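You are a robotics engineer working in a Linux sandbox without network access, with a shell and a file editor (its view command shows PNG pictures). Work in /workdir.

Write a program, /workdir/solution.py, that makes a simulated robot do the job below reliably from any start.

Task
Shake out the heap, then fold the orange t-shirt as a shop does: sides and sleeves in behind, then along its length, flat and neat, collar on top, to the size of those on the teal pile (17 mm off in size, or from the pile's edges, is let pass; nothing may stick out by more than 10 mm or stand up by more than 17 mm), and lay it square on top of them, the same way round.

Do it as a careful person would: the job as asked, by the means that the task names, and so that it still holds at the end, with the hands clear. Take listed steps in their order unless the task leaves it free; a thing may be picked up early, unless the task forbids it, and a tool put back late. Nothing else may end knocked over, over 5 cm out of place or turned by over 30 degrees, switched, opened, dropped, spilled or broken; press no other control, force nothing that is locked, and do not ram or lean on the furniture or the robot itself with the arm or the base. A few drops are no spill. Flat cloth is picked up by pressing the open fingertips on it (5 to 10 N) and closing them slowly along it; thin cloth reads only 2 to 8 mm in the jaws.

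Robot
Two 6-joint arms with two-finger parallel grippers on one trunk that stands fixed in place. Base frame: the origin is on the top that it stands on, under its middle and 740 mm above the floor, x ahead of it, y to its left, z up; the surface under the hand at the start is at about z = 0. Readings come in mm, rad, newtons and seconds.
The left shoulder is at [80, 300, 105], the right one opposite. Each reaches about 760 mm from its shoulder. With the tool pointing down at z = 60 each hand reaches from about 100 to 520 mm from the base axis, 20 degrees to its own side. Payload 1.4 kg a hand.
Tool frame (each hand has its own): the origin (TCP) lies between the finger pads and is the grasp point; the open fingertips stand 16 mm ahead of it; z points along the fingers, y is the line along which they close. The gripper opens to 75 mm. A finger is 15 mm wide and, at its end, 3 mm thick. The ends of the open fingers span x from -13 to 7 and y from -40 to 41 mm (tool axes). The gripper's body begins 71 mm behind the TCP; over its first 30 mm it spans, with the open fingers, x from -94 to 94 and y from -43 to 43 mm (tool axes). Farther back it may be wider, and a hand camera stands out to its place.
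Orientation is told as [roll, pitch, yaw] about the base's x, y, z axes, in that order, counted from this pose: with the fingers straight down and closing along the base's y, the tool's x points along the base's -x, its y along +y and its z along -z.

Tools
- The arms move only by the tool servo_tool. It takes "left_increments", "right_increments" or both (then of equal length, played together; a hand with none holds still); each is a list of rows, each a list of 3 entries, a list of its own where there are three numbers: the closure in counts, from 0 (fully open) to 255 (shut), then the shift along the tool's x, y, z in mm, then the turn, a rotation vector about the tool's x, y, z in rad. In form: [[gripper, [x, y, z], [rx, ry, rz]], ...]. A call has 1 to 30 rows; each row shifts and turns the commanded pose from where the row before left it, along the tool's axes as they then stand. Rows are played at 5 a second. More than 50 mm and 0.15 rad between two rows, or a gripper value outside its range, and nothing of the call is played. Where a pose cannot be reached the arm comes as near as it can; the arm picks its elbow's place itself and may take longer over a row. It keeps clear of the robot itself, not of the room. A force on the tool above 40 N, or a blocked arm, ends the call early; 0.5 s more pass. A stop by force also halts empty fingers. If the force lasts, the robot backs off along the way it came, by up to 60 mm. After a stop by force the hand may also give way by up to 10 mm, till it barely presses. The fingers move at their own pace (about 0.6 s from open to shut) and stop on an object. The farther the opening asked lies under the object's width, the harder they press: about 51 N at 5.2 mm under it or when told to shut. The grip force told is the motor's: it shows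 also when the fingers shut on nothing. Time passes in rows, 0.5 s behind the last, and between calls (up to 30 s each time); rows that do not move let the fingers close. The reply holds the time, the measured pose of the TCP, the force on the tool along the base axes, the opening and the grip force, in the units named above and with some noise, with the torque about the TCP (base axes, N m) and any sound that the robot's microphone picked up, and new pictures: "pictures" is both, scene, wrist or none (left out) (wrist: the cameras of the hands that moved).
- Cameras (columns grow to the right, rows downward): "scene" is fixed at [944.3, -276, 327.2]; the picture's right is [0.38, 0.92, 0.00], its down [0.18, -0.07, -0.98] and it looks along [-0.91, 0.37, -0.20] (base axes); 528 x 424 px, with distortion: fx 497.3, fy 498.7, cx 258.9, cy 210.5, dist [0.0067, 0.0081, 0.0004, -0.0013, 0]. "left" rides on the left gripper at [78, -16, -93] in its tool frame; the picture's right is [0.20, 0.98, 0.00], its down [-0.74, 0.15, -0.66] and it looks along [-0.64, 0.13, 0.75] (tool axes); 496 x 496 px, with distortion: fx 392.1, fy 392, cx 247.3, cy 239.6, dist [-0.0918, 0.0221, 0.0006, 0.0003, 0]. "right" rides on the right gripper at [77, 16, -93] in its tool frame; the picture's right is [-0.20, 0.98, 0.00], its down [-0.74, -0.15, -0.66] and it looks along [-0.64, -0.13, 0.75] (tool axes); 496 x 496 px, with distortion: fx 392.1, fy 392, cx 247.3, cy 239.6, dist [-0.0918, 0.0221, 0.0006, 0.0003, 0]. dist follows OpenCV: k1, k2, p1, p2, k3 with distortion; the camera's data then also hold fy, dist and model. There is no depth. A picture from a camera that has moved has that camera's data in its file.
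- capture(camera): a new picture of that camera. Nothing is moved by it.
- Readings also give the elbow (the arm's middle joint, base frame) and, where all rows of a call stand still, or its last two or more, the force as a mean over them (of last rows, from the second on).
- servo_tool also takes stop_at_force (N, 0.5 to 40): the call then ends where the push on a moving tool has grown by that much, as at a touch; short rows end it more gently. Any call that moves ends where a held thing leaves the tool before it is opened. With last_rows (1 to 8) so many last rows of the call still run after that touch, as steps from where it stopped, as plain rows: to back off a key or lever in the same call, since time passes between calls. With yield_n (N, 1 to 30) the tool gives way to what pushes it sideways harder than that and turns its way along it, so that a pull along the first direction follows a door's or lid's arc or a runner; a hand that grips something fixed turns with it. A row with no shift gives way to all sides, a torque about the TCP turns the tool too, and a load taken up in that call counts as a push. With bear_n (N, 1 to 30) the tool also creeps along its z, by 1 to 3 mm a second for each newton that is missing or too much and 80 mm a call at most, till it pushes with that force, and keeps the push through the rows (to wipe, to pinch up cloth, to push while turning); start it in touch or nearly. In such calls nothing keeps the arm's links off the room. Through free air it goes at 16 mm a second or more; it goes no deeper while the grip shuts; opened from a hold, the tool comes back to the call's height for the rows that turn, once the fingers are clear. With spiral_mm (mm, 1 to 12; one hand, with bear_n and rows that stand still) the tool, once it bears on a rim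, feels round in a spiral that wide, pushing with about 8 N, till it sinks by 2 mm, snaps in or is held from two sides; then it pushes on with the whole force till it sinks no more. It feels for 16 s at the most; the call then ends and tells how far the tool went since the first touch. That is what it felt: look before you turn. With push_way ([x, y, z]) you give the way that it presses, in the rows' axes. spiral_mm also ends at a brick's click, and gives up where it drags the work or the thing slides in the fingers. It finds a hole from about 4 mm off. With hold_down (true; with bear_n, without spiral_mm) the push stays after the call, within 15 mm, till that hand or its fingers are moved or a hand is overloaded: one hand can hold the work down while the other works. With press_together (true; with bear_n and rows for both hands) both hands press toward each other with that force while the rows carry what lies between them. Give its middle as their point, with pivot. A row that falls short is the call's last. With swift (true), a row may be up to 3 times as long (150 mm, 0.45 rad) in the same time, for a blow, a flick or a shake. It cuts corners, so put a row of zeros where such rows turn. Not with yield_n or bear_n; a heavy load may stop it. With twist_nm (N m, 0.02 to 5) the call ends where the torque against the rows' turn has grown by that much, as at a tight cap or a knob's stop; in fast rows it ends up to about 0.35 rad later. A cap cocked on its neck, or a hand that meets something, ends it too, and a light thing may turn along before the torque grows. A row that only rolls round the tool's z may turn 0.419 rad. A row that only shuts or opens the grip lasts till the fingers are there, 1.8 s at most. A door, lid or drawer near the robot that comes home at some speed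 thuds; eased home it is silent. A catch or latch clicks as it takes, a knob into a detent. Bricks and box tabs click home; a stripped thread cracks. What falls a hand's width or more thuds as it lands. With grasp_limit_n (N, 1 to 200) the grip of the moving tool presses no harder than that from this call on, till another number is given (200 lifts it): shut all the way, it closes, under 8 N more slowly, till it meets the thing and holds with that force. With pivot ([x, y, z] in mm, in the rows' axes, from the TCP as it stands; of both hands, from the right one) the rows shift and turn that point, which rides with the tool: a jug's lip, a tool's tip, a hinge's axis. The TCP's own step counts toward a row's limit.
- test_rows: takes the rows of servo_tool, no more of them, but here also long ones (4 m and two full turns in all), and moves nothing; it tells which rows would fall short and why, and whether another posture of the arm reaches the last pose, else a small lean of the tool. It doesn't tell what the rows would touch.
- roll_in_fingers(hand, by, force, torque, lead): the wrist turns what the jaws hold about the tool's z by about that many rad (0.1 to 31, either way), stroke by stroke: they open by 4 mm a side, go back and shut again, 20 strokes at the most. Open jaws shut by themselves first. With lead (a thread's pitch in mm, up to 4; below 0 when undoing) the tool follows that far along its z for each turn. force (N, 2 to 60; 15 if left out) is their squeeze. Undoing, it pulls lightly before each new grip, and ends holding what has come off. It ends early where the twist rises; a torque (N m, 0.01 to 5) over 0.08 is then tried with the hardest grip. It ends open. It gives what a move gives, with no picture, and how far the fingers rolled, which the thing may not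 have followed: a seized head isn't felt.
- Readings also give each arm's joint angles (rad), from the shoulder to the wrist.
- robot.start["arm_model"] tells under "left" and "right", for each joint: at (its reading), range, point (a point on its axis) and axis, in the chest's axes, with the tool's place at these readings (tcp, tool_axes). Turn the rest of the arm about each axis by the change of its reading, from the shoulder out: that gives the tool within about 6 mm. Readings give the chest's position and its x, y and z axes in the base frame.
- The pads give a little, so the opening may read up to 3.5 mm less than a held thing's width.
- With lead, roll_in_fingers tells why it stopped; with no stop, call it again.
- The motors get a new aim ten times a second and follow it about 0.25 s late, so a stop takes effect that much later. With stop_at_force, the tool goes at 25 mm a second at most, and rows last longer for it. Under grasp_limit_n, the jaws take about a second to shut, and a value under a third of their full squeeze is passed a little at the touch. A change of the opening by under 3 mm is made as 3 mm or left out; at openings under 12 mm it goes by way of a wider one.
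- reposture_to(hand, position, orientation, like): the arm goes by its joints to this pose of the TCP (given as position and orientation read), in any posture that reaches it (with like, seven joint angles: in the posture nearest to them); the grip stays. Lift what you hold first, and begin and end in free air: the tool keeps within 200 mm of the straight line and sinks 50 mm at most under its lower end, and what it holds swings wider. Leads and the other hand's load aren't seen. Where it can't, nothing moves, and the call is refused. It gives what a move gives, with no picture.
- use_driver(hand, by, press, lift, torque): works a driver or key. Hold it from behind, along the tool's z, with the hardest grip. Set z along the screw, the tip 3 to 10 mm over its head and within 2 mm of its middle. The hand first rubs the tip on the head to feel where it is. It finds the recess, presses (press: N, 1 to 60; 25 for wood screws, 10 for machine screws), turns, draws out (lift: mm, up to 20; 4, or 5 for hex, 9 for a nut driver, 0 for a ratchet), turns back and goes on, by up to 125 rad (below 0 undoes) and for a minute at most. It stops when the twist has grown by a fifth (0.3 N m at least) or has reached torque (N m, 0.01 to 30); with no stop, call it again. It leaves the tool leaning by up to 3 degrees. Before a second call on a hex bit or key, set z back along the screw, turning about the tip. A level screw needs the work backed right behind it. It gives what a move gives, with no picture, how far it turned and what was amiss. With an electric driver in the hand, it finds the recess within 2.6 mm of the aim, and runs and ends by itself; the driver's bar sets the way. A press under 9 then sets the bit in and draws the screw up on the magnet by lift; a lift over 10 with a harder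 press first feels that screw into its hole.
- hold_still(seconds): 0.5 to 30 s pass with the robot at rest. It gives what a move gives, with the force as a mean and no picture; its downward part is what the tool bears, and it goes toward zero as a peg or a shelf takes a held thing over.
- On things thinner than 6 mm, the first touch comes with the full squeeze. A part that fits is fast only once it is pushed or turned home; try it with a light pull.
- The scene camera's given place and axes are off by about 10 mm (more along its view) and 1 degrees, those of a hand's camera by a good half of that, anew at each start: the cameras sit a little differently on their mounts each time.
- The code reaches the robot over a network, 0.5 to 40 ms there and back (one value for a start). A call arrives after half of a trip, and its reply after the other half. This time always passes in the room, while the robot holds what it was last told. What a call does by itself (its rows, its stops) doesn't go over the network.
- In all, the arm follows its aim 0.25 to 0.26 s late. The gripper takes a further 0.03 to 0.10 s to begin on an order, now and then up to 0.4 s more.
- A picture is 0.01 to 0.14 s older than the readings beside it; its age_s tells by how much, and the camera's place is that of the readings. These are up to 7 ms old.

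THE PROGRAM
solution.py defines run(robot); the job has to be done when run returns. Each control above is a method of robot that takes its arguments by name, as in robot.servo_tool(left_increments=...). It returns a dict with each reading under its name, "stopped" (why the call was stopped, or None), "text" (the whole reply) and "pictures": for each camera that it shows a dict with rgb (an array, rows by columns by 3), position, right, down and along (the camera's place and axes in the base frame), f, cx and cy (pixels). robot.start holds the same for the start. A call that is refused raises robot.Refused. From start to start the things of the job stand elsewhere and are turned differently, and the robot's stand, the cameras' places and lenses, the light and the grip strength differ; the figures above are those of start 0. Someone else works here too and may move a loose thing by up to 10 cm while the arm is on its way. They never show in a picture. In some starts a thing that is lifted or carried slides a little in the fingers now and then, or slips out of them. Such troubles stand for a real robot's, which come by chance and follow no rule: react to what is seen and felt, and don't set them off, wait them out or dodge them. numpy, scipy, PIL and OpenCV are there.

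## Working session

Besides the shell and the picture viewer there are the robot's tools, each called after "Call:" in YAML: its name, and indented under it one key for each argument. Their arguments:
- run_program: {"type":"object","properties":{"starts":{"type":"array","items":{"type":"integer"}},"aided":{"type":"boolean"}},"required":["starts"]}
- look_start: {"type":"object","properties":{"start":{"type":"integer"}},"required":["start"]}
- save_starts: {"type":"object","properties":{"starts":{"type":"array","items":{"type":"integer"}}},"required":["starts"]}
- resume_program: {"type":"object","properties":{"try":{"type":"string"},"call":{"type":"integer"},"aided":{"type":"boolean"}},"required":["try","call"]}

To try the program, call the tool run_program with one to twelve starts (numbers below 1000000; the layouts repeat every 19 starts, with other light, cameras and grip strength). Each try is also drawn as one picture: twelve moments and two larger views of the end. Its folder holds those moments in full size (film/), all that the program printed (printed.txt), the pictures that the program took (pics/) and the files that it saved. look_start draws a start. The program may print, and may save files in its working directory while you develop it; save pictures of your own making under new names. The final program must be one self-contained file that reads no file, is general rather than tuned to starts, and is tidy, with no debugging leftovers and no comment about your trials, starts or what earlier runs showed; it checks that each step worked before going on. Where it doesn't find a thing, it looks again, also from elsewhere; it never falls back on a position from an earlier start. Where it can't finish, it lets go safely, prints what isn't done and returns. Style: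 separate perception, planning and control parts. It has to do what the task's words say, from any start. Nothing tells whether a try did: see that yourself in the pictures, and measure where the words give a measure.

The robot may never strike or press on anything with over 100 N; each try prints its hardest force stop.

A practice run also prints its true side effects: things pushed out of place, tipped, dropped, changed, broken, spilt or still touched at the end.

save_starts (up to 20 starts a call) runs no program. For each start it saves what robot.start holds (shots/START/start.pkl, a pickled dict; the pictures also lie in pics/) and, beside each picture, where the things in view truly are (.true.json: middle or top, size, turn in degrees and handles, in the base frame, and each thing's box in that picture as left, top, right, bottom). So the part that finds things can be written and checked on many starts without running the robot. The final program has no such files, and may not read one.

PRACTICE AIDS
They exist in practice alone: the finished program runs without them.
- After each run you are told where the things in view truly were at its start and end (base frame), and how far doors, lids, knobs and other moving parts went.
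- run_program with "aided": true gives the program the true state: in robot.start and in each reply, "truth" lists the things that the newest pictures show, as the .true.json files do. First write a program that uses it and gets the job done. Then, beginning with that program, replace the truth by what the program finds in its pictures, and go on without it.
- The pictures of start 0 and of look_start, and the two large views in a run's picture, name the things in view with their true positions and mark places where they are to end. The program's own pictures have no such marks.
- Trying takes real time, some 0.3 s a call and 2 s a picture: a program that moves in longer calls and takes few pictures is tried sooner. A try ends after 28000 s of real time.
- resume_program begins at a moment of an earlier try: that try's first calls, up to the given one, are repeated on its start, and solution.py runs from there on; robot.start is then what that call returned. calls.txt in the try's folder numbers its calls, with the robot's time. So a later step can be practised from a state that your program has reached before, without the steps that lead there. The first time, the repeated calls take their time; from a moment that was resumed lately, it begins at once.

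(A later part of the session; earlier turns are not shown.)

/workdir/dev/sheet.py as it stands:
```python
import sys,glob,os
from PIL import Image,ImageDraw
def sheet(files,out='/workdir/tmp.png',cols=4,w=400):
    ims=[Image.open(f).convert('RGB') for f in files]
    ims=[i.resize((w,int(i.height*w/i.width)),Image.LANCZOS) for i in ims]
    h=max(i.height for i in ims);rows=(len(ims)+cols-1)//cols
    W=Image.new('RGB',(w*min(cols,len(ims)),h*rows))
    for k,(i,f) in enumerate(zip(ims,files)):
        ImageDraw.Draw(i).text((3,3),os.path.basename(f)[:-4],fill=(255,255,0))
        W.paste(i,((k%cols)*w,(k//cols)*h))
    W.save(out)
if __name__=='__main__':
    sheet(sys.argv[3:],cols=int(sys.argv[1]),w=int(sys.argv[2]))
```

Call:
run_program:
  starts: [2,5,12,21,24,4,13,17]
  aided: true

```text
start 2: the program ran to its end; ended at 57 s after 32 calls; force stops 0; side effects: none; picture: runs/012_start2/film.png
truly, at the start (base frame, mm): orange t-shirt middle [288.0, -26.0, 2.0], its own corners (two of the hem, then the upper outer ends) [[514.0, 147.0, 2.0], [524.0, -186.0, 2.0], [181.0, -282.0, 3.0], [166.0, 223.0, 3.0]], the middle of its top edge [85.0, -32.0, 2.0], 100% lying open; folded teal t-shirt middle [337.0, 416.0, 31.0], turned 76.0 degrees; folded teal t-shirt middle [328.0, 416.0, 10.0], turned 73.0 degrees
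truly, at the end (base frame, mm): orange t-shirt middle [273.0, -30.0, 9.0], its own corners (two of the hem, then the upper outer ends) [[493.0, 30.0, 6.0], [475.0, -164.0, 18.0], [155.0, -97.0, 24.0], [173.0, 56.0, 34.0]], the middle of its top edge [80.0, -34.0, 2.0], 55% lying open; folded teal t-shirt middle [337.0, 416.0, 31.0], turned 76.0 degrees; folded teal t-shirt middle [328.0, 416.0, 10.0], turned 73.0 degrees

start 5: the program ran to its end; ended at 57 s after 32 calls; force stops 0; side effects: none; picture: runs/012_start5/film.png
truly, at the start (base frame, mm): orange t-shirt middle [277.0, 8.0, 2.0], its own corners (two of the hem, then the upper outer ends) [[502.0, 183.0, 2.0], [514.0, -150.0, 2.0], [171.0, -249.0, 3.0], [153.0, 256.0, 3.0]], the middle of its top edge [74.0, 0.0, 2.0], 100% lying open; folded teal t-shirt middle [352.0, 366.0, 31.0], turned 92.0 degrees; folded teal t-shirt middle [342.0, 361.0, 10.0], turned 90.0 degrees
truly, at the end (base frame, mm): orange t-shirt middle [270.0, 12.0, 9.0], its own corners (two of the hem, then the upper outer ends) [[490.0, 79.0, 6.0], [443.0, -133.0, 2.0], [145.0, -75.0, 19.0], [202.0, 107.0, 41.0]], the middle of its top edge [77.0, 7.0, 2.0], 56% lying open; folded teal t-shirt middle [352.0, 366.0, 31.0], turned 92.0 degrees; folded teal t-shirt middle [342.0, 361.0, 10.0], turned 90.0 degrees

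start 12: the program ran to its end; ended at 58 s after 32 calls; force stops 0; side effects: none; picture: runs/012_start12/film.png
truly, at the start (base frame, mm): orange t-shirt middle [294.0, -8.0, 2.0], its own corners (two of the hem, then the upper outer ends) [[543.0, 131.0, 2.0], [505.0, -200.0, 2.0], [152.0, -246.0, 3.0], [208.0, 255.0, 3.0]], the middle of its top edge [92.0, 14.0, 2.0], 100% lying open; folded teal t-shirt middle [400.0, 511.0, 31.0], turned 73.0 degrees; folded teal t-shirt middle [390.0, 510.0, 10.0], turned 71.0 degrees
truly, at the end (base frame, mm): orange t-shirt middle [287.0, -13.0, 10.0], its own corners (two of the hem, then the upper outer ends) [[498.0, 7.0, 6.0], [491.0, -92.0, 10.0], [165.0, -39.0, 39.0], [153.0, 23.0, 27.0]], the middle of its top edge [95.0, 10.0, 2.0], 44% lying open; folded teal t-shirt middle [400.0, 511.0, 31.0], turned 73.0 degrees; folded teal t-shirt middle [390.0, 510.0, 10.0], turned 71.0 degrees

start 21: the program ran to its end; ended at 58 s after 32 calls; force stops 0; side effects: none; picture: runs/012_start21/film.png
truly, at the start (base frame, mm): orange t-shirt middle [288.0, -26.0, 2.0], its own corners (two of the hem, then the upper outer ends) [[514.0, 147.0, 2.0], [524.0, -186.0, 2.0], [181.0, -282.0, 3.0], [166.0, 223.0, 3.0]], the middle of its top edge [85.0, -32.0, 2.0], 100% lying open; folded teal t-shirt middle [337.0, 416.0, 31.0], turned 76.0 degrees; folded teal t-shirt middle [328.0, 416.0, 10.0], turned 73.0 degrees
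truly, at the end (base frame, mm): orange t-shirt middle [278.0, -30.0, 10.0], its own corners (two of the hem, then the upper outer ends) [[488.0, 18.0, 15.0], [491.0, -69.0, 19.0], [148.0, -33.0, 50.0], [140.0, -36.0, 13.0]], the middle of its top edge [85.0, -37.0, 2.0], 43% lying open; folded teal t-shirt middle [337.0, 416.0, 31.0], turned 76.0 degrees; folded teal t-shirt middle [328.0, 416.0, 10.0], turned 73.0 degrees

start 24: the program ran to its end; ended at 59 s after 32 calls; force stops 0; side effects: none; picture: runs/012_start24/film.png
truly, at the start (base frame, mm): orange t-shirt middle [277.0, 8.0, 2.0], its own corners (two of the hem, then the upper outer ends) [[502.0, 183.0, 2.0], [514.0, -150.0, 2.0], [171.0, -249.0, 3.0], [153.0, 256.0, 3.0]], the middle of its top edge [74.0, 0.0, 2.0], 100% lying open; folded teal t-shirt middle [352.0, 366.0, 31.0], turned 92.0 degrees; folded teal t-shirt middle [342.0, 361.0, 10.0], turned 90.0 degrees
truly, at the end (base frame, mm): orange t-shirt middle [262.0, 14.0, 10.0], its own corners (two of the hem, then the upper outer ends) [[476.0, 80.0, 10.0], [468.0, -11.0, 18.0], [149.0, -74.0, 45.0], [135.0, 89.0, 31.0]], the middle of its top edge [76.0, -6.0, 2.0], 47% lying open; folded teal t-shirt middle [352.0, 366.0, 31.0], turned 92.0 degrees; folded teal t-shirt middle [342.0, 361.0, 10.0], turned 90.0 degrees

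start 4: the program ran to its end; ended at 121 s after 58 calls; force stops 0; side effects: none; picture: runs/012_start4/film.png
truly, at the start (base frame, mm): orange t-shirt middle [291.0, -32.0, 2.0], its own corners (two of the hem, then the upper outer ends) [[520.0, 138.0, 2.0], [525.0, -195.0, 2.0], [180.0, -286.0, 3.0], [172.0, 218.0, 3.0]], the middle of its top edge [88.0, -35.0, 2.0], 100% lying open; folded teal t-shirt middle [257.0, 483.0, 31.0], turned 71.0 degrees; folded teal t-shirt middle [248.0, 481.0, 10.0], turned 69.0 degrees
truly, at the end (base frame, mm): orange t-shirt middle [291.0, -34.0, 10.0], its own corners (two of the hem, then the upper outer ends) [[504.0, -26.0, 6.0], [505.0, -71.0, 6.0], [256.0, -133.0, 20.0], [197.0, 64.0, 37.0]], the middle of its top edge [96.0, -36.0, 2.0], 51% lying open; folded teal t-shirt middle [257.0, 483.0, 31.0], turned 71.0 degrees; folded teal t-shirt middle [248.0, 481.0, 10.0], turned 69.0 degrees

start 13: the program ran to its end; ended at 125 s after 58 calls; force stops 0; side effects: none; picture: runs/012_start13/film.png
truly, at the start (base frame, mm): orange t-shirt middle [304.0, -64.0, 2.0], its own corners (two of the hem, then the upper outer ends) [[549.0, 81.0, 2.0], [520.0, -251.0, 2.0], [167.0, -306.0, 3.0], [212.0, 197.0, 3.0]], the middle of its top edge [102.0, -46.0, 2.0], 100% lying open; folded teal t-shirt middle [292.0, 377.0, 31.0], turned 78.0 degrees; folded teal t-shirt middle [282.0, 378.0, 10.0], turned 75.0 degrees
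truly, at the end (base frame, mm): orange t-shirt middle [294.0, -72.0, 10.0], its own corners (two of the hem, then the upper outer ends) [[513.0, -40.0, 6.0], [502.0, -148.0, 6.0], [181.0, -146.0, 33.0], [204.0, -2.0, 20.0]], the middle of its top edge [105.0, -56.0, 2.0], 48% lying open; folded teal t-shirt middle [292.0, 377.0, 31.0], turned 78.0 degrees; folded teal t-shirt middle [282.0, 378.0, 10.0], turned 75.0 degrees

start 17: the program ran to its end; ended at 121 s after 58 calls; force stops 0; side effects: none; picture: runs/012_start17/film.png
truly, at the start (base frame, mm): orange t-shirt middle [282.0, -1.0, 2.0], its own corners (two of the hem, then the upper outer ends) [[512.0, 167.0, 2.0], [515.0, -165.0, 2.0], [169.0, -254.0, 3.0], [165.0, 250.0, 3.0]], the middle of its top edge [79.0, -3.0, 2.0], 100% lying open; folded teal t-shirt middle [344.0, 417.0, 31.0], turned 72.0 degrees; folded teal t-shirt middle [335.0, 415.0, 10.0], turned 69.0 degrees
truly, at the end (base frame, mm): orange t-shirt middle [277.0, -8.0, 10.0], its own corners (two of the hem, then the upper outer ends) [[473.0, 29.0, 9.0], [501.0, -75.0, 7.0], [181.0, -47.0, 43.0], [136.0, 25.0, 27.0]], the middle of its top edge [87.0, -15.0, 2.0], 44% lying open; folded teal t-shirt middle [344.0, 417.0, 31.0], turned 72.0 degrees; folded teal t-shirt middle [335.0, 415.0, 10.0], turned 69.0 degrees
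```

```bash
cd /workdir; grep -h RESULT runs/012_*/log.txt; python3 dev/sheet.py 4 450 runs/012_start{2,5,12,21,24,4,13,17}/m2.png; wc -l src/*.py dev/*.py
```

```text
RESULT 12 m1 g[118. 198.] s36 H45 b35 du-25 (2.7, 2.7) [80, 82, 78, 72, 68, 60, 54] hem [405.  41.] top 49.0
RESULT 12 m2 g[ 118. -198.] s36 H80 b30 du-25 (3.7, 3.7) [-88, -94, -92, -88, -86, -82, -76] hem [407. -63.] top 44.0
RESULT 13 m1 g[118. 198.] s36 H45 b0 du-25 (2.8, 2.8) [96, 90, 82, 76, 68, 60, 54] hem [411.  46.] top 35.0
RESULT 13 m2 g[ 118. -170.] s40 H45 b50 du-20 (3.2, 3.2) [-98, -124, -98, -100, -92, -90, -84] hem [407. -69.] top 41.0
RESULT 17 m1 g[118. 198.] s36 H30 b40 du-35 (2.6, 2.6) [80, 90, 76, 68, 58, 50, 42] hem [397.  25.] top 36.0
RESULT 17 m2 g[ 118. -198.] s36 H60 b45 du-10 (2.6, 2.6) [-86, -100, -104, -88, -92, -96, -96] hem [420. -77.] top 45.0
RESULT 2 m1 g[118. 170.] s40 H45 b35 du-10 (3.1, 3.1) [78, 106, 86, 86, 84, 86, 84] hem [418.  59.] top 48.0
RESULT 2 m2 g[ 118. -170.] s40 H75 b0 du-10 (3.1, 3.1) [-96, -98, -96, -90, -122, -148, 24] hem [ 390. -150.] top 47.0
RESULT 21 m1 g[ 97. 210.] s36 H45 b35 du-25 (3.8, 3.8) [76, 76, 74, 68, 64, 58, 54] hem [406.  39.] top 40.0
RESULT 21 m2 g[  97. -210.] s36 H45 b0 du-25 (3.5, 3.5) [-104, -100, -92, -80, -76, -68, -60] hem [405. -51.] top 51.0
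RESULT 24 m1 g[118. 170.] s40 H30 b0 du-25 (3.0, 3.0) [98, 106, 92, 84, 78, 72, 64] hem [410.  56.] top 35.0
RESULT 24 m2 g[ 118. -170.] s40 H60 b35 du-30 (2.9, 2.9) [-94, -124, -96, -86, -72, -58, -46] hem [396. -37.] top 45.0
RESULT 4 m1 g[140. 172.] s34 H70 b30 du-15 (2.9, 2.9) [76, 116, 98, 86, 82, 76, 74] hem [414.   6.] top 38.0
RESULT 4 m2 g[ 140. -172.] s34 H30 b40 du-15 (4.1, 4.1) [-96, -118, -126, -98, -92, -88, -84] hem [411. -44.] top 40.0
RESULT 5 m1 g[140. 172.] s34 H45 b35 du-10 (3.6, 3.6) [74, 108, 100, 92, 90, 88, 88] hem [415.  64.] top 42.0
RESULT 5 m2 g[ 140. -172.] s34 H45 b0 du-30 (2.9, 2.9) [-122, -114, -100, -82, -98, -140, -58] hem [ 364. -152.] top 42.0
  155 src/a_head.py
  193 src/b2_plan.py
  242 src/b_percept.py
  161 src/c_control.py
   40 src/d_survey.py
   63 src/x_dev.py
   79 dev/cal.py
   41 dev/cal2.py
   82 dev/cal3.py
   14 dev/cal4.py
   16 dev/e1.py
   18 dev/e2.py
    8 dev/e3.py
   26 dev/e4.py
   42 dev/e5.py
   14 dev/e6.py
   45 dev/e7.py
   27 dev/e8.py
    7 dev/e8r.py
   11 dev/g1.py
   44 dev/g2.py
   16 dev/g3.py
   21 dev/g4.py
   34 dev/kin.py
   19 dev/layouts.py
   60 dev/lib0.py
   12 dev/load.py
   30 dev/p1.py
   63 dev/prim.py
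   13 dev/sheet.py
   15 dev/tips.py
   13 dev/views.py
 1624 total
```

View /workdir/tmp.png

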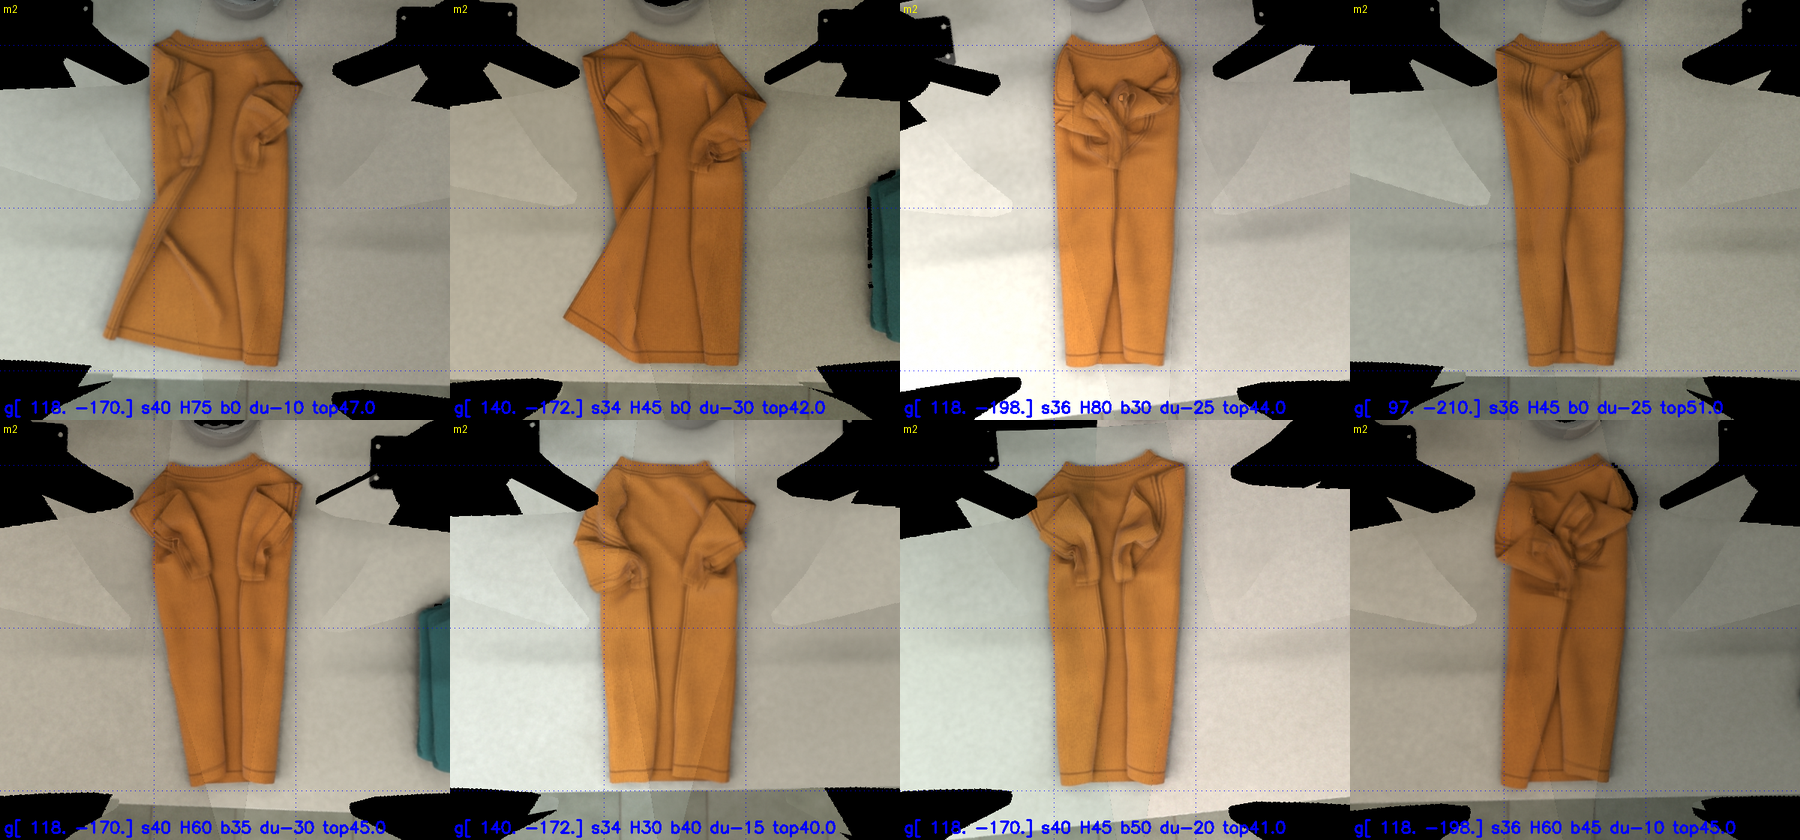

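```bash
cd /workdir; cat src/a_head.py src/b_percept.py
```

```text
"""Fold the orange t-shirt as a shop does and lay it on the teal pile."""
import itertools
from dataclasses import dataclass

import cv2
import numpy as np
from scipy.spatial.transform import Rotation

HANDS = ("left", "right")
UP = np.array([0.0, 0.0, 1.0])
TOOL_DOWN = np.diag([-1.0, 1.0, -1.0])
TIP = np.array([0.0, 0.0, 16.0])        # the point between the fingertips, tool axes
FULL_OPEN = 75.0


class Trouble(Exception):
    """A step that could not be done."""


# ---------------------------------------------------------------- geometry

def cross(a, b):
    return np.stack([a[..., 1] * b[..., 2] - a[..., 2] * b[..., 1],
                     a[..., 2] * b[..., 0] - a[..., 0] * b[..., 2],
                     a[..., 0] * b[..., 1] - a[..., 1] * b[..., 0]], -1)


def turn(vector):
    """Rotation matrix of a rotation vector."""
    return cv2.Rodrigues(np.asarray(vector, float))[0]


def turn_between(first, second):
    """Rotation vector, in the outer frame, that takes one orientation to another."""
    return Rotation.from_matrix(second @ first.T).as_rotvec()


def unit(vector):
    return np.asarray(vector, float) / np.linalg.norm(vector)


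def heading(angle):
    return np.array([np.cos(angle), np.sin(angle)])


def bearing(vector):
    return float(np.arctan2(vector[1], vector[0]))


def wrap(angle):
    return (angle + np.pi) % (2 * np.pi) - np.pi


def lifted(point, z):
    return np.array([point[0], point[1], z], float)


@dataclass
class Frame:
    """A frame on the table. For a shirt, u runs from the collar to the hem and v across."""
    origin: np.ndarray
    angle: float

    @property
    def axes(self):
        return np.array([heading(self.angle), heading(self.angle + np.pi / 2)])

    def world(self, uv):
        return np.asarray(uv, float) @ self.axes + self.origin

    def local(self, xy):
        return (np.asarray(xy, float)[..., :2] - self.origin) @ self.axes.T


def nearest_edge(points, polygon):
    """For each point: distance outside the nearest edge's line, its normal, and the plain distance."""
    along = np.roll(polygon, -1, 0) - polygon
    offset = points[:, None] - polygon
    share = np.clip((offset * along).sum(2) / (along * along).sum(1), 0, 1)
    offset = offset - share[..., None] * along
    distance = np.linalg.norm(offset, axis=2)
    row, edge = np.arange(len(points)), distance.argmin(1)
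    normal = np.c_[along[edge, 1], -along[edge, 0]]
    normal /= np.linalg.norm(normal, axis=1)[:, None]
    return (offset[row, edge] * normal).sum(1), normal, distance[row, edge]


class Arm:
    """Kinematics of one arm, as its motors read it and as it truly stands.

    The errors are: joint offsets (6), the camera's shift and turn on its mount (6),
    the foot's shift (3) and tilt (2), and the gains of the first four joints (4).
    """
    JOINTS = [0, 1, 3, 4, 5, 6]
    SPREAD = np.r_[0.015, 0.015, 0.02, 0.05, 0.04, 0.06, 4, 4, 7, [0.012] * 3, [25] * 3, [0.005] * 2, [0.005] * 4]
    FLEX = np.array([0, 0.0010, 0.0025, 0.0035, 0.005, 0.007])     # rad for each N m of weight
    MASSES = np.array([1.2, 1.0, 1.3])
    STIFFNESS = np.array([80.0, 80, 80, 10, 10, 10])               # N m for each rad

    def __init__(self, model, chest):
        self.home = np.array(model["at"])[self.JOINTS]
        self.limits = np.array(model["range"])[self.JOINTS]
        self.limits[1, 0] = -0.7            # the elbow stays off what is behind the robot
        self.points = np.array(model["point"])[self.JOINTS] + chest
        self.axes = np.array([unit(model["axis"][j]) for j in self.JOINTS])
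        self.tcp = np.array(model["tcp"]) + chest
        self.tool = Rotation.from_matrix(np.array(model["tool_axes"]).T).as_matrix()
        self.foot = self.points[0, :2]
        self.errors = np.zeros(len(self.SPREAD))

    def chain(self, q):
        """TCP, tool axes, joint points and joint axes by the motors' readings."""
        rotation, shift, points, axes = np.eye(3), np.zeros(3), [], []
        for point, axis, angle in zip(self.points, self.axes, q - self.home):
            points.append(rotation @ point + shift)
            axes.append(rotation @ axis)
            rotation = rotation @ turn(axis * angle)
            shift = points[-1] - rotation @ point
        return rotation @ self.tcp + shift, rotation @ self.tool, np.array(points), np.array(axes)

    def posture(self, q, chain=None):
        """All that the errors' effect depends on at these readings."""
        tcp, _, points, axes = chain or self.chain(q)
        centres = np.array([points[1] + points[2], points[2] + points[3], points[4] + tcp]) / 2
        borne = np.arange(6)[:, None] <= np.array([1, 2, 5])
        lever = (cross(centres - points[:, None], -0.0098 * UP) * axes[:, None]).sum(2)
        return q, points, axes, (lever * borne) @ self.MASSES

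    def correction(self, posture, errors=None):
        """Rotation and shift that take the hand from where it is read to where it is."""
        errors = self.errors if errors is None else errors
        q, points, axes, torque = posture
        slip = errors[:6] + self.FLEX * torque + np.r_[errors[17:21], 0, 0] * (q - self.home)
        rotation = turn([errors[15], errors[16], 0])
        shift = points[0] - rotation @ points[0] + errors[12:15]
        for point, axis, angle in zip(points, axes, slip):
            fixed = rotation @ point + shift
            rotation = rotation @ turn(axis * angle)
            shift = fixed - rotation @ point
        return rotation, shift

    def true_pose(self, q):
        """Where the fingertips are, and the tool's axes."""
        tcp, tool, _, _ = chain = self.chain(q)
        rotation, shift = self.correction(self.posture(q, chain))
        return rotation @ (tcp + tool @ TIP) + shift, rotation @ tool

    def pressing(self, q, newtons):
        """Readings to ask for so that the soft joints, held at q, push the fingertips down with this force."""
        tcp, tool, points, axes = self.chain(q)
        return q + cross(axes, tcp + tool @ TIP - points) @ (-newtons * UP) / 1000 / self.STIFFNESS

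    def seed(self, tip, roll):
        """Readings from which the solver finds the usual posture for this place."""
        return np.array([bearing(tip[:2] - self.foot) * self.axes[0, 2], 0.3, 1.7, 0.9, 1.57, np.clip(roll, -3, 3)])
# ---------------------------------------------------------------- perception

# Half of the garment's pattern in its own frame, from the hem's corner to the back of the neck.
PATTERN = np.array([[434.5, 166.5], [168, 166.5], [186, 204], [97, 261], [84, 252],
                    [33, 162], [-5, 67.5], [-16.5, 54.5], [-5.5, 33]])
OUTLINE = np.vstack([PATTERN, [[0, 0]], PATTERN[::-1] * [1, -1]])
CLOTH_Z = 3.0
SEEN_TIPS = np.array([[3.5, -40.5, 18.0], [3.5, 40.5, 18.0]])    # the open tips' corners, tool axes
HIDDEN, TABLE, ORANGE, TEAL = range(4)


def grown(mask, pixels):
    return cv2.dilate(mask.astype(np.uint8), np.ones((2 * pixels + 1,) * 2, np.uint8)) > 0


def cleaned(mask, pixels):
    return cv2.morphologyEx(mask.astype(np.uint8), cv2.MORPH_OPEN, np.ones((pixels, pixels), np.uint8)) > 0


def classify(rgb):
    """Label each pixel by its colour; the robot's dark parts hide what lies behind them."""
    image = cv2.GaussianBlur(rgb.astype(np.float32), (0, 0), 0.8)
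    red, green, blue = np.moveaxis(image, 2, 0)
    total = image.sum(2) + 15
    orange = cleaned(((red - blue) / total > 0.24) & (red > 55), 3)
    teal = cleaned((np.minimum(green, blue + 6) - red) / total > 0.12, 3)
    dark = cleaned((image.max(2) < 75) & ~orange & ~teal, 5)
    labels = np.full(red.shape, TABLE, np.uint8)
    labels[dark] = HIDDEN
    labels[teal] = TEAL
    labels[orange] = ORANGE
    return labels


class View:
    """One picture, and the way between its pixels and the room."""

    def __init__(self, picture, arm=None, q=None):
        self.rgb, self.arm = picture["rgb"], arm
        self.lens = np.array([[picture["f"], 0, picture["cx"]], [0, picture["fy"], picture["cy"]], [0, 0, 1]])
        self.distortion = np.array(picture["dist"], float)
        axes = np.c_[picture["right"], picture["down"], picture["along"]]
        self.given = np.array(picture["position"], float), Rotation.from_matrix(axes).as_matrix()
        self.posture = arm.posture(q) if arm else None
        self.labels = classify(self.rgb)

    def on_mount(self, errors):
        place, axes = self.given
        return place + axes @ errors[6:9], axes @ turn(errors[9:12])

    def camera(self, errors=None):
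        """The camera's place and axes, with the arm's errors taken out."""
        if self.arm is None:
            return self.given
        errors = self.arm.errors if errors is None else errors
        rotation, shift = self.arm.correction(self.posture, errors)
        place, axes = self.on_mount(errors)
        return rotation @ place + shift, rotation @ axes

    def rays(self, pixels):
        flat = cv2.undistortPoints(np.float64(pixels).reshape(-1, 1, 2), self.lens, self.distortion)
        return np.c_[flat.reshape(-1, 2), np.ones(len(pixels))]

    def ground(self, pixels, z):
        place, axes = self.camera()
        rays = self.rays(pixels) @ axes.T
        return place[:2] + rays[:, :2] * (z - place[2]) / np.minimum(rays[:, 2:], -0.02)

    def pixels(self, points):
        """Where points of the room show; those out of the lens's field fall far outside."""
        place, axes = self.camera()
        local = (points - place) @ axes
        flat = local[..., :2] / np.maximum(local[..., 2:], 1.0)
        square = np.minimum((flat * flat).sum(-1, keepdims=True), 1.5)
        flat = flat * (1 + self.distortion[0] * square + self.distortion[1] * square * square)
        flat[local[..., 2] < 1] = -9
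        return np.float32(np.clip(flat, -9, 9) * self.lens[[0, 1], [0, 1]] + self.lens[:2, 2])

    def sample(self, image, points, smooth=False):
        return cv2.remap(image, self.pixels(points), None, cv2.INTER_LINEAR if smooth else cv2.INTER_NEAREST)

    def hide_links(self, joints, radius=60.0):
        """Blank what a chain of links may cover, but for cloth that plainly shows there."""
        place, axes = self.camera()
        points = np.vstack([np.linspace(a, b, 12) for a, b in zip(joints, joints[1:])])
        cover = np.zeros_like(self.labels)
        for pixel, depth in zip(self.pixels(points), (points - place) @ axes[:, 2]):
            if depth > 40:
                cv2.circle(cover, (int(pixel[0]), int(pixel[1])), int(self.lens[0, 0] * radius / depth), 1, -1)
        self.labels[(cover > 0) & (self.labels == TABLE)] = HIDDEN

    def outline(self, label, step=4, beside=(TABLE,)):
        """Pixels on the edge of a thing, where only the given things lie beside it."""
        unsure = grown(~np.isin(self.labels, (label, *beside)), 6)
        unsure[:3] = unsure[-3:] = unsure[:, :3] = unsure[:, -3:] = True
        contours, _ = cv2.findContours(np.uint8(self.labels == label), cv2.RETR_EXTERNAL, cv2.CHAIN_APPROX_NONE)
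        pixels = np.vstack([np.zeros((0, 2), int)] + [c[::step, 0] for c in contours if cv2.contourArea(c) > 600])
        return pixels[~unsure[pixels[:, 1], pixels[:, 0]]]


def find_fingers(views):
    """The open gripper's mask in a hand's pictures: it is dark in all of them. Also its two tips."""
    bright = np.percentile([cv2.GaussianBlur(v.rgb, (0, 0), 1).max(2) for v in views], 85, axis=0)
    count, parts, stats, _ = cv2.connectedComponentsWithStats(np.uint8(bright < 0.6 * np.median(bright[:130])))
    low = stats[:, cv2.CC_STAT_TOP] + stats[:, cv2.CC_STAT_HEIGHT] > 0.85 * len(bright)
    mask = np.isin(parts, [k for k in range(1, count) if low[k] and stats[k, cv2.CC_STAT_AREA] > 3000])
    tips = []
    for first, last in ((60, 250), (280, 440)):
        rows, columns = np.nonzero(mask[:, first:last])
        if len(rows) == 0:
            return mask, None
        tips.append([first + columns[rows <= rows.min() + 3].mean(), rows.min()])
    return mask, np.array(tips)


class TopView:
    """The table seen from above, put together from several views for a plane at height z."""

    def __init__(self, views, frame, u_range, v_range, z, cell=2.0):
        self.frame, self.cell = frame, cell
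        self.u, self.v = np.arange(*u_range, cell), np.arange(*v_range, cell)
        self.uv = np.stack(np.meshgrid(self.u, self.v, indexing="ij"), -1)
        points = np.dstack([frame.world(self.uv), np.full(self.uv.shape[:2], z)])
        votes = np.zeros((4, *self.uv.shape[:2]))
        colour = np.zeros(points.shape)
        for view in views:
            labels = view.sample(view.labels, points)
            ray = points - view.camera()[0]
            weight = (labels != HIDDEN) * (ray[..., 2] ** 2 / (ray * ray).sum(2)) ** 8
            colour += weight[..., None] * view.sample(view.rgb, points, smooth=True)
            for label in (TABLE, ORANGE, TEAL):
                votes[label] += weight * (labels == label)
        self.labels = votes.argmax(0)
        self.rgb = np.uint8(colour / np.maximum(votes.sum(0), 1e-30)[..., None])

    def blob(self, label):
        """Mask of the largest patch of a thing, its holes filled."""
        contours, _ = cv2.findContours(np.uint8(cleaned(self.labels == label, 3)),
                                       cv2.RETR_EXTERNAL, cv2.CHAIN_APPROX_NONE)
        mask = np.zeros(self.labels.shape, np.uint8)
        if contours:
            cv2.drawContours(mask, [max(contours, key=cv2.contourArea)], -1, 1, -1)
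        return mask > 0


def whole_table(views, z):
    return TopView(views, Frame(np.zeros(2), 0.0), (-50, 900), (-850, 850), z, cell=5.0)


def match_pattern(top):
    """The frame in which the flat shirt's pattern best covers the orange, and the share that agrees."""
    blob = top.blob(ORANGE)
    if blob.sum() * top.cell ** 2 < 20000:
        return None, 0.0
    score = np.float32(blob) - np.float32((top.labels != HIDDEN) & ~blob)
    half = int(330 / top.cell)
    score = np.pad(score, half)
    middle, best = np.array([210.0, 0.0]), (-np.inf, None)
    for angle in np.radians(np.arange(-180, 180, 4)):
        shape = np.zeros((2 * half + 1,) * 2, np.float32)
        corners = Frame(np.zeros(2), angle).world(OUTLINE - middle) / top.cell + half
        cv2.fillPoly(shape, [np.int32(np.round(corners[:, ::-1]))], 1.0)
        _, value, _, (column, row) = cv2.minMaxLoc(cv2.matchTemplate(score, shape, cv2.TM_CCORR))
        if value > best[0]:
            centre = top.frame.world(top.uv[row, column])
            best = value, Frame(centre - middle[0] * heading(angle), angle)
    return best[1], best[0] / blob.sum()


def slopes(function, values, indices=None):
    """Jacobian by small steps."""
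    base = function(values)
    result = np.zeros((len(base), len(values)))
    for k in range(len(values)) if indices is None else indices:
        result[:, k] = (function(values + 1e-5 * (np.arange(len(values)) == k)) - base) / 1e-5
    return base, result


def calibrate(arms, views, tips, shirt):
    """Fit both arms' errors and the shirt's frame so that all views show the flat shirt's pattern.

    The fingertips in the pictures tie each camera to its hand, and the hands are true at their
    start pose. Returns the shirt's frame and the median misfit in mm.
    """
    size = len(Arm.SPREAD)
    spread = np.r_[Arm.SPREAD, Arm.SPREAD, 100, 100, 1]
    state = np.r_[arms["left"].errors, arms["right"].errors, shirt.origin, shirt.angle]
    span = {hand: slice(k * size, (k + 1) * size) for k, hand in enumerate(HANDS)}
    edges = [(hand, view, view.outline(ORANGE)) for hand in HANDS for view in views if view.arm is arms[hand]]
    edges = [(hand, view, view.rays(pixels)) for hand, view, pixels in edges if len(pixels) > 10]
    misfit = [np.array([np.inf])]
    for round_ in range(14 if edges else 0):
        normal, gradient = np.diag(spread ** -2.0), np.r_[state[:-3], 0, 0, 0] / spread ** 2
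        shirt, misfit = Frame(state[-3:-1], state[-1]), []

        def add(hand, residual, by_errors, weight=1.0, by_shirt=0.0):
            jacobian = np.zeros((len(residual), len(state)))
            jacobian[:, span[hand]], jacobian[:, -3:] = by_errors, by_shirt
            normal[:] += (jacobian.T * weight) @ jacobian
            gradient[:] += jacobian.T @ (weight * residual)

        for hand, view, rays in edges:
            place, axes = view.camera(state[span[hand]])

            def twist(errors):
                moved, turned = view.camera(errors)
                return np.r_[(turned @ axes.T)[[2, 0, 1], [1, 2, 0]], moved]

            rays = rays @ axes.T
            depth = (CLOTH_Z - place[2]) / np.minimum(rays[:, 2], -0.05)
            reach = rays * depth[:, None]
            uv = shirt.local(reach + place)
            residual, outward, distance = nearest_edge(uv, OUTLINE)
            across = outward @ shirt.axes
            pull = np.c_[across, -(across * rays[:, :2]).sum(1) / np.minimum(rays[:, 2], -0.05)]
            noise = np.hypot(0.7, depth / view.lens[0, 0] * np.linalg.norm(pull, axis=1))
            weight = min(1, 25 / len(rays)) / (noise ** 2 + (distance / max(1.5, 20 * 0.6 ** round_)) ** 2)
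            add(hand, residual, np.c_[cross(reach, pull), pull] @ slopes(twist, state[span[hand]])[1], weight,
                np.c_[-across, outward[:, 0] * uv[:, 1] - outward[:, 1] * uv[:, 0]])
            misfit.append(distance)
        for hand, arm in arms.items():
            view = next(v for v in views if v.arm is arm)
            tcp, tool, _, _ = arm.chain(view.posture[0])

            def tip_misfit(errors):
                place, axes = view.on_mount(errors)
                local = (SEEN_TIPS @ tool.T + tcp - place) @ axes
                return (local / local[:, 2:] - view.rays(tips[hand]))[:, :2].ravel() * view.lens[0, 0] / 2

            def start_misfit(errors):
                rotation, shift = arm.correction(arm.posture(arm.home), errors)
                return (rotation @ arm.tcp + shift - arm.tcp) / 2

            add(hand, *slopes(start_misfit, state[span[hand]]))
            if tips[hand] is not None:
                add(hand, *slopes(tip_misfit, state[span[hand]], range(6, 12)))
        state = state - np.linalg.solve(normal, gradient)
    for hand in HANDS:
        arms[hand].errors = state[span[hand]]
    return Frame(state[-3:-1], state[-1]), float(np.median(np.concatenate(misfit)))
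```

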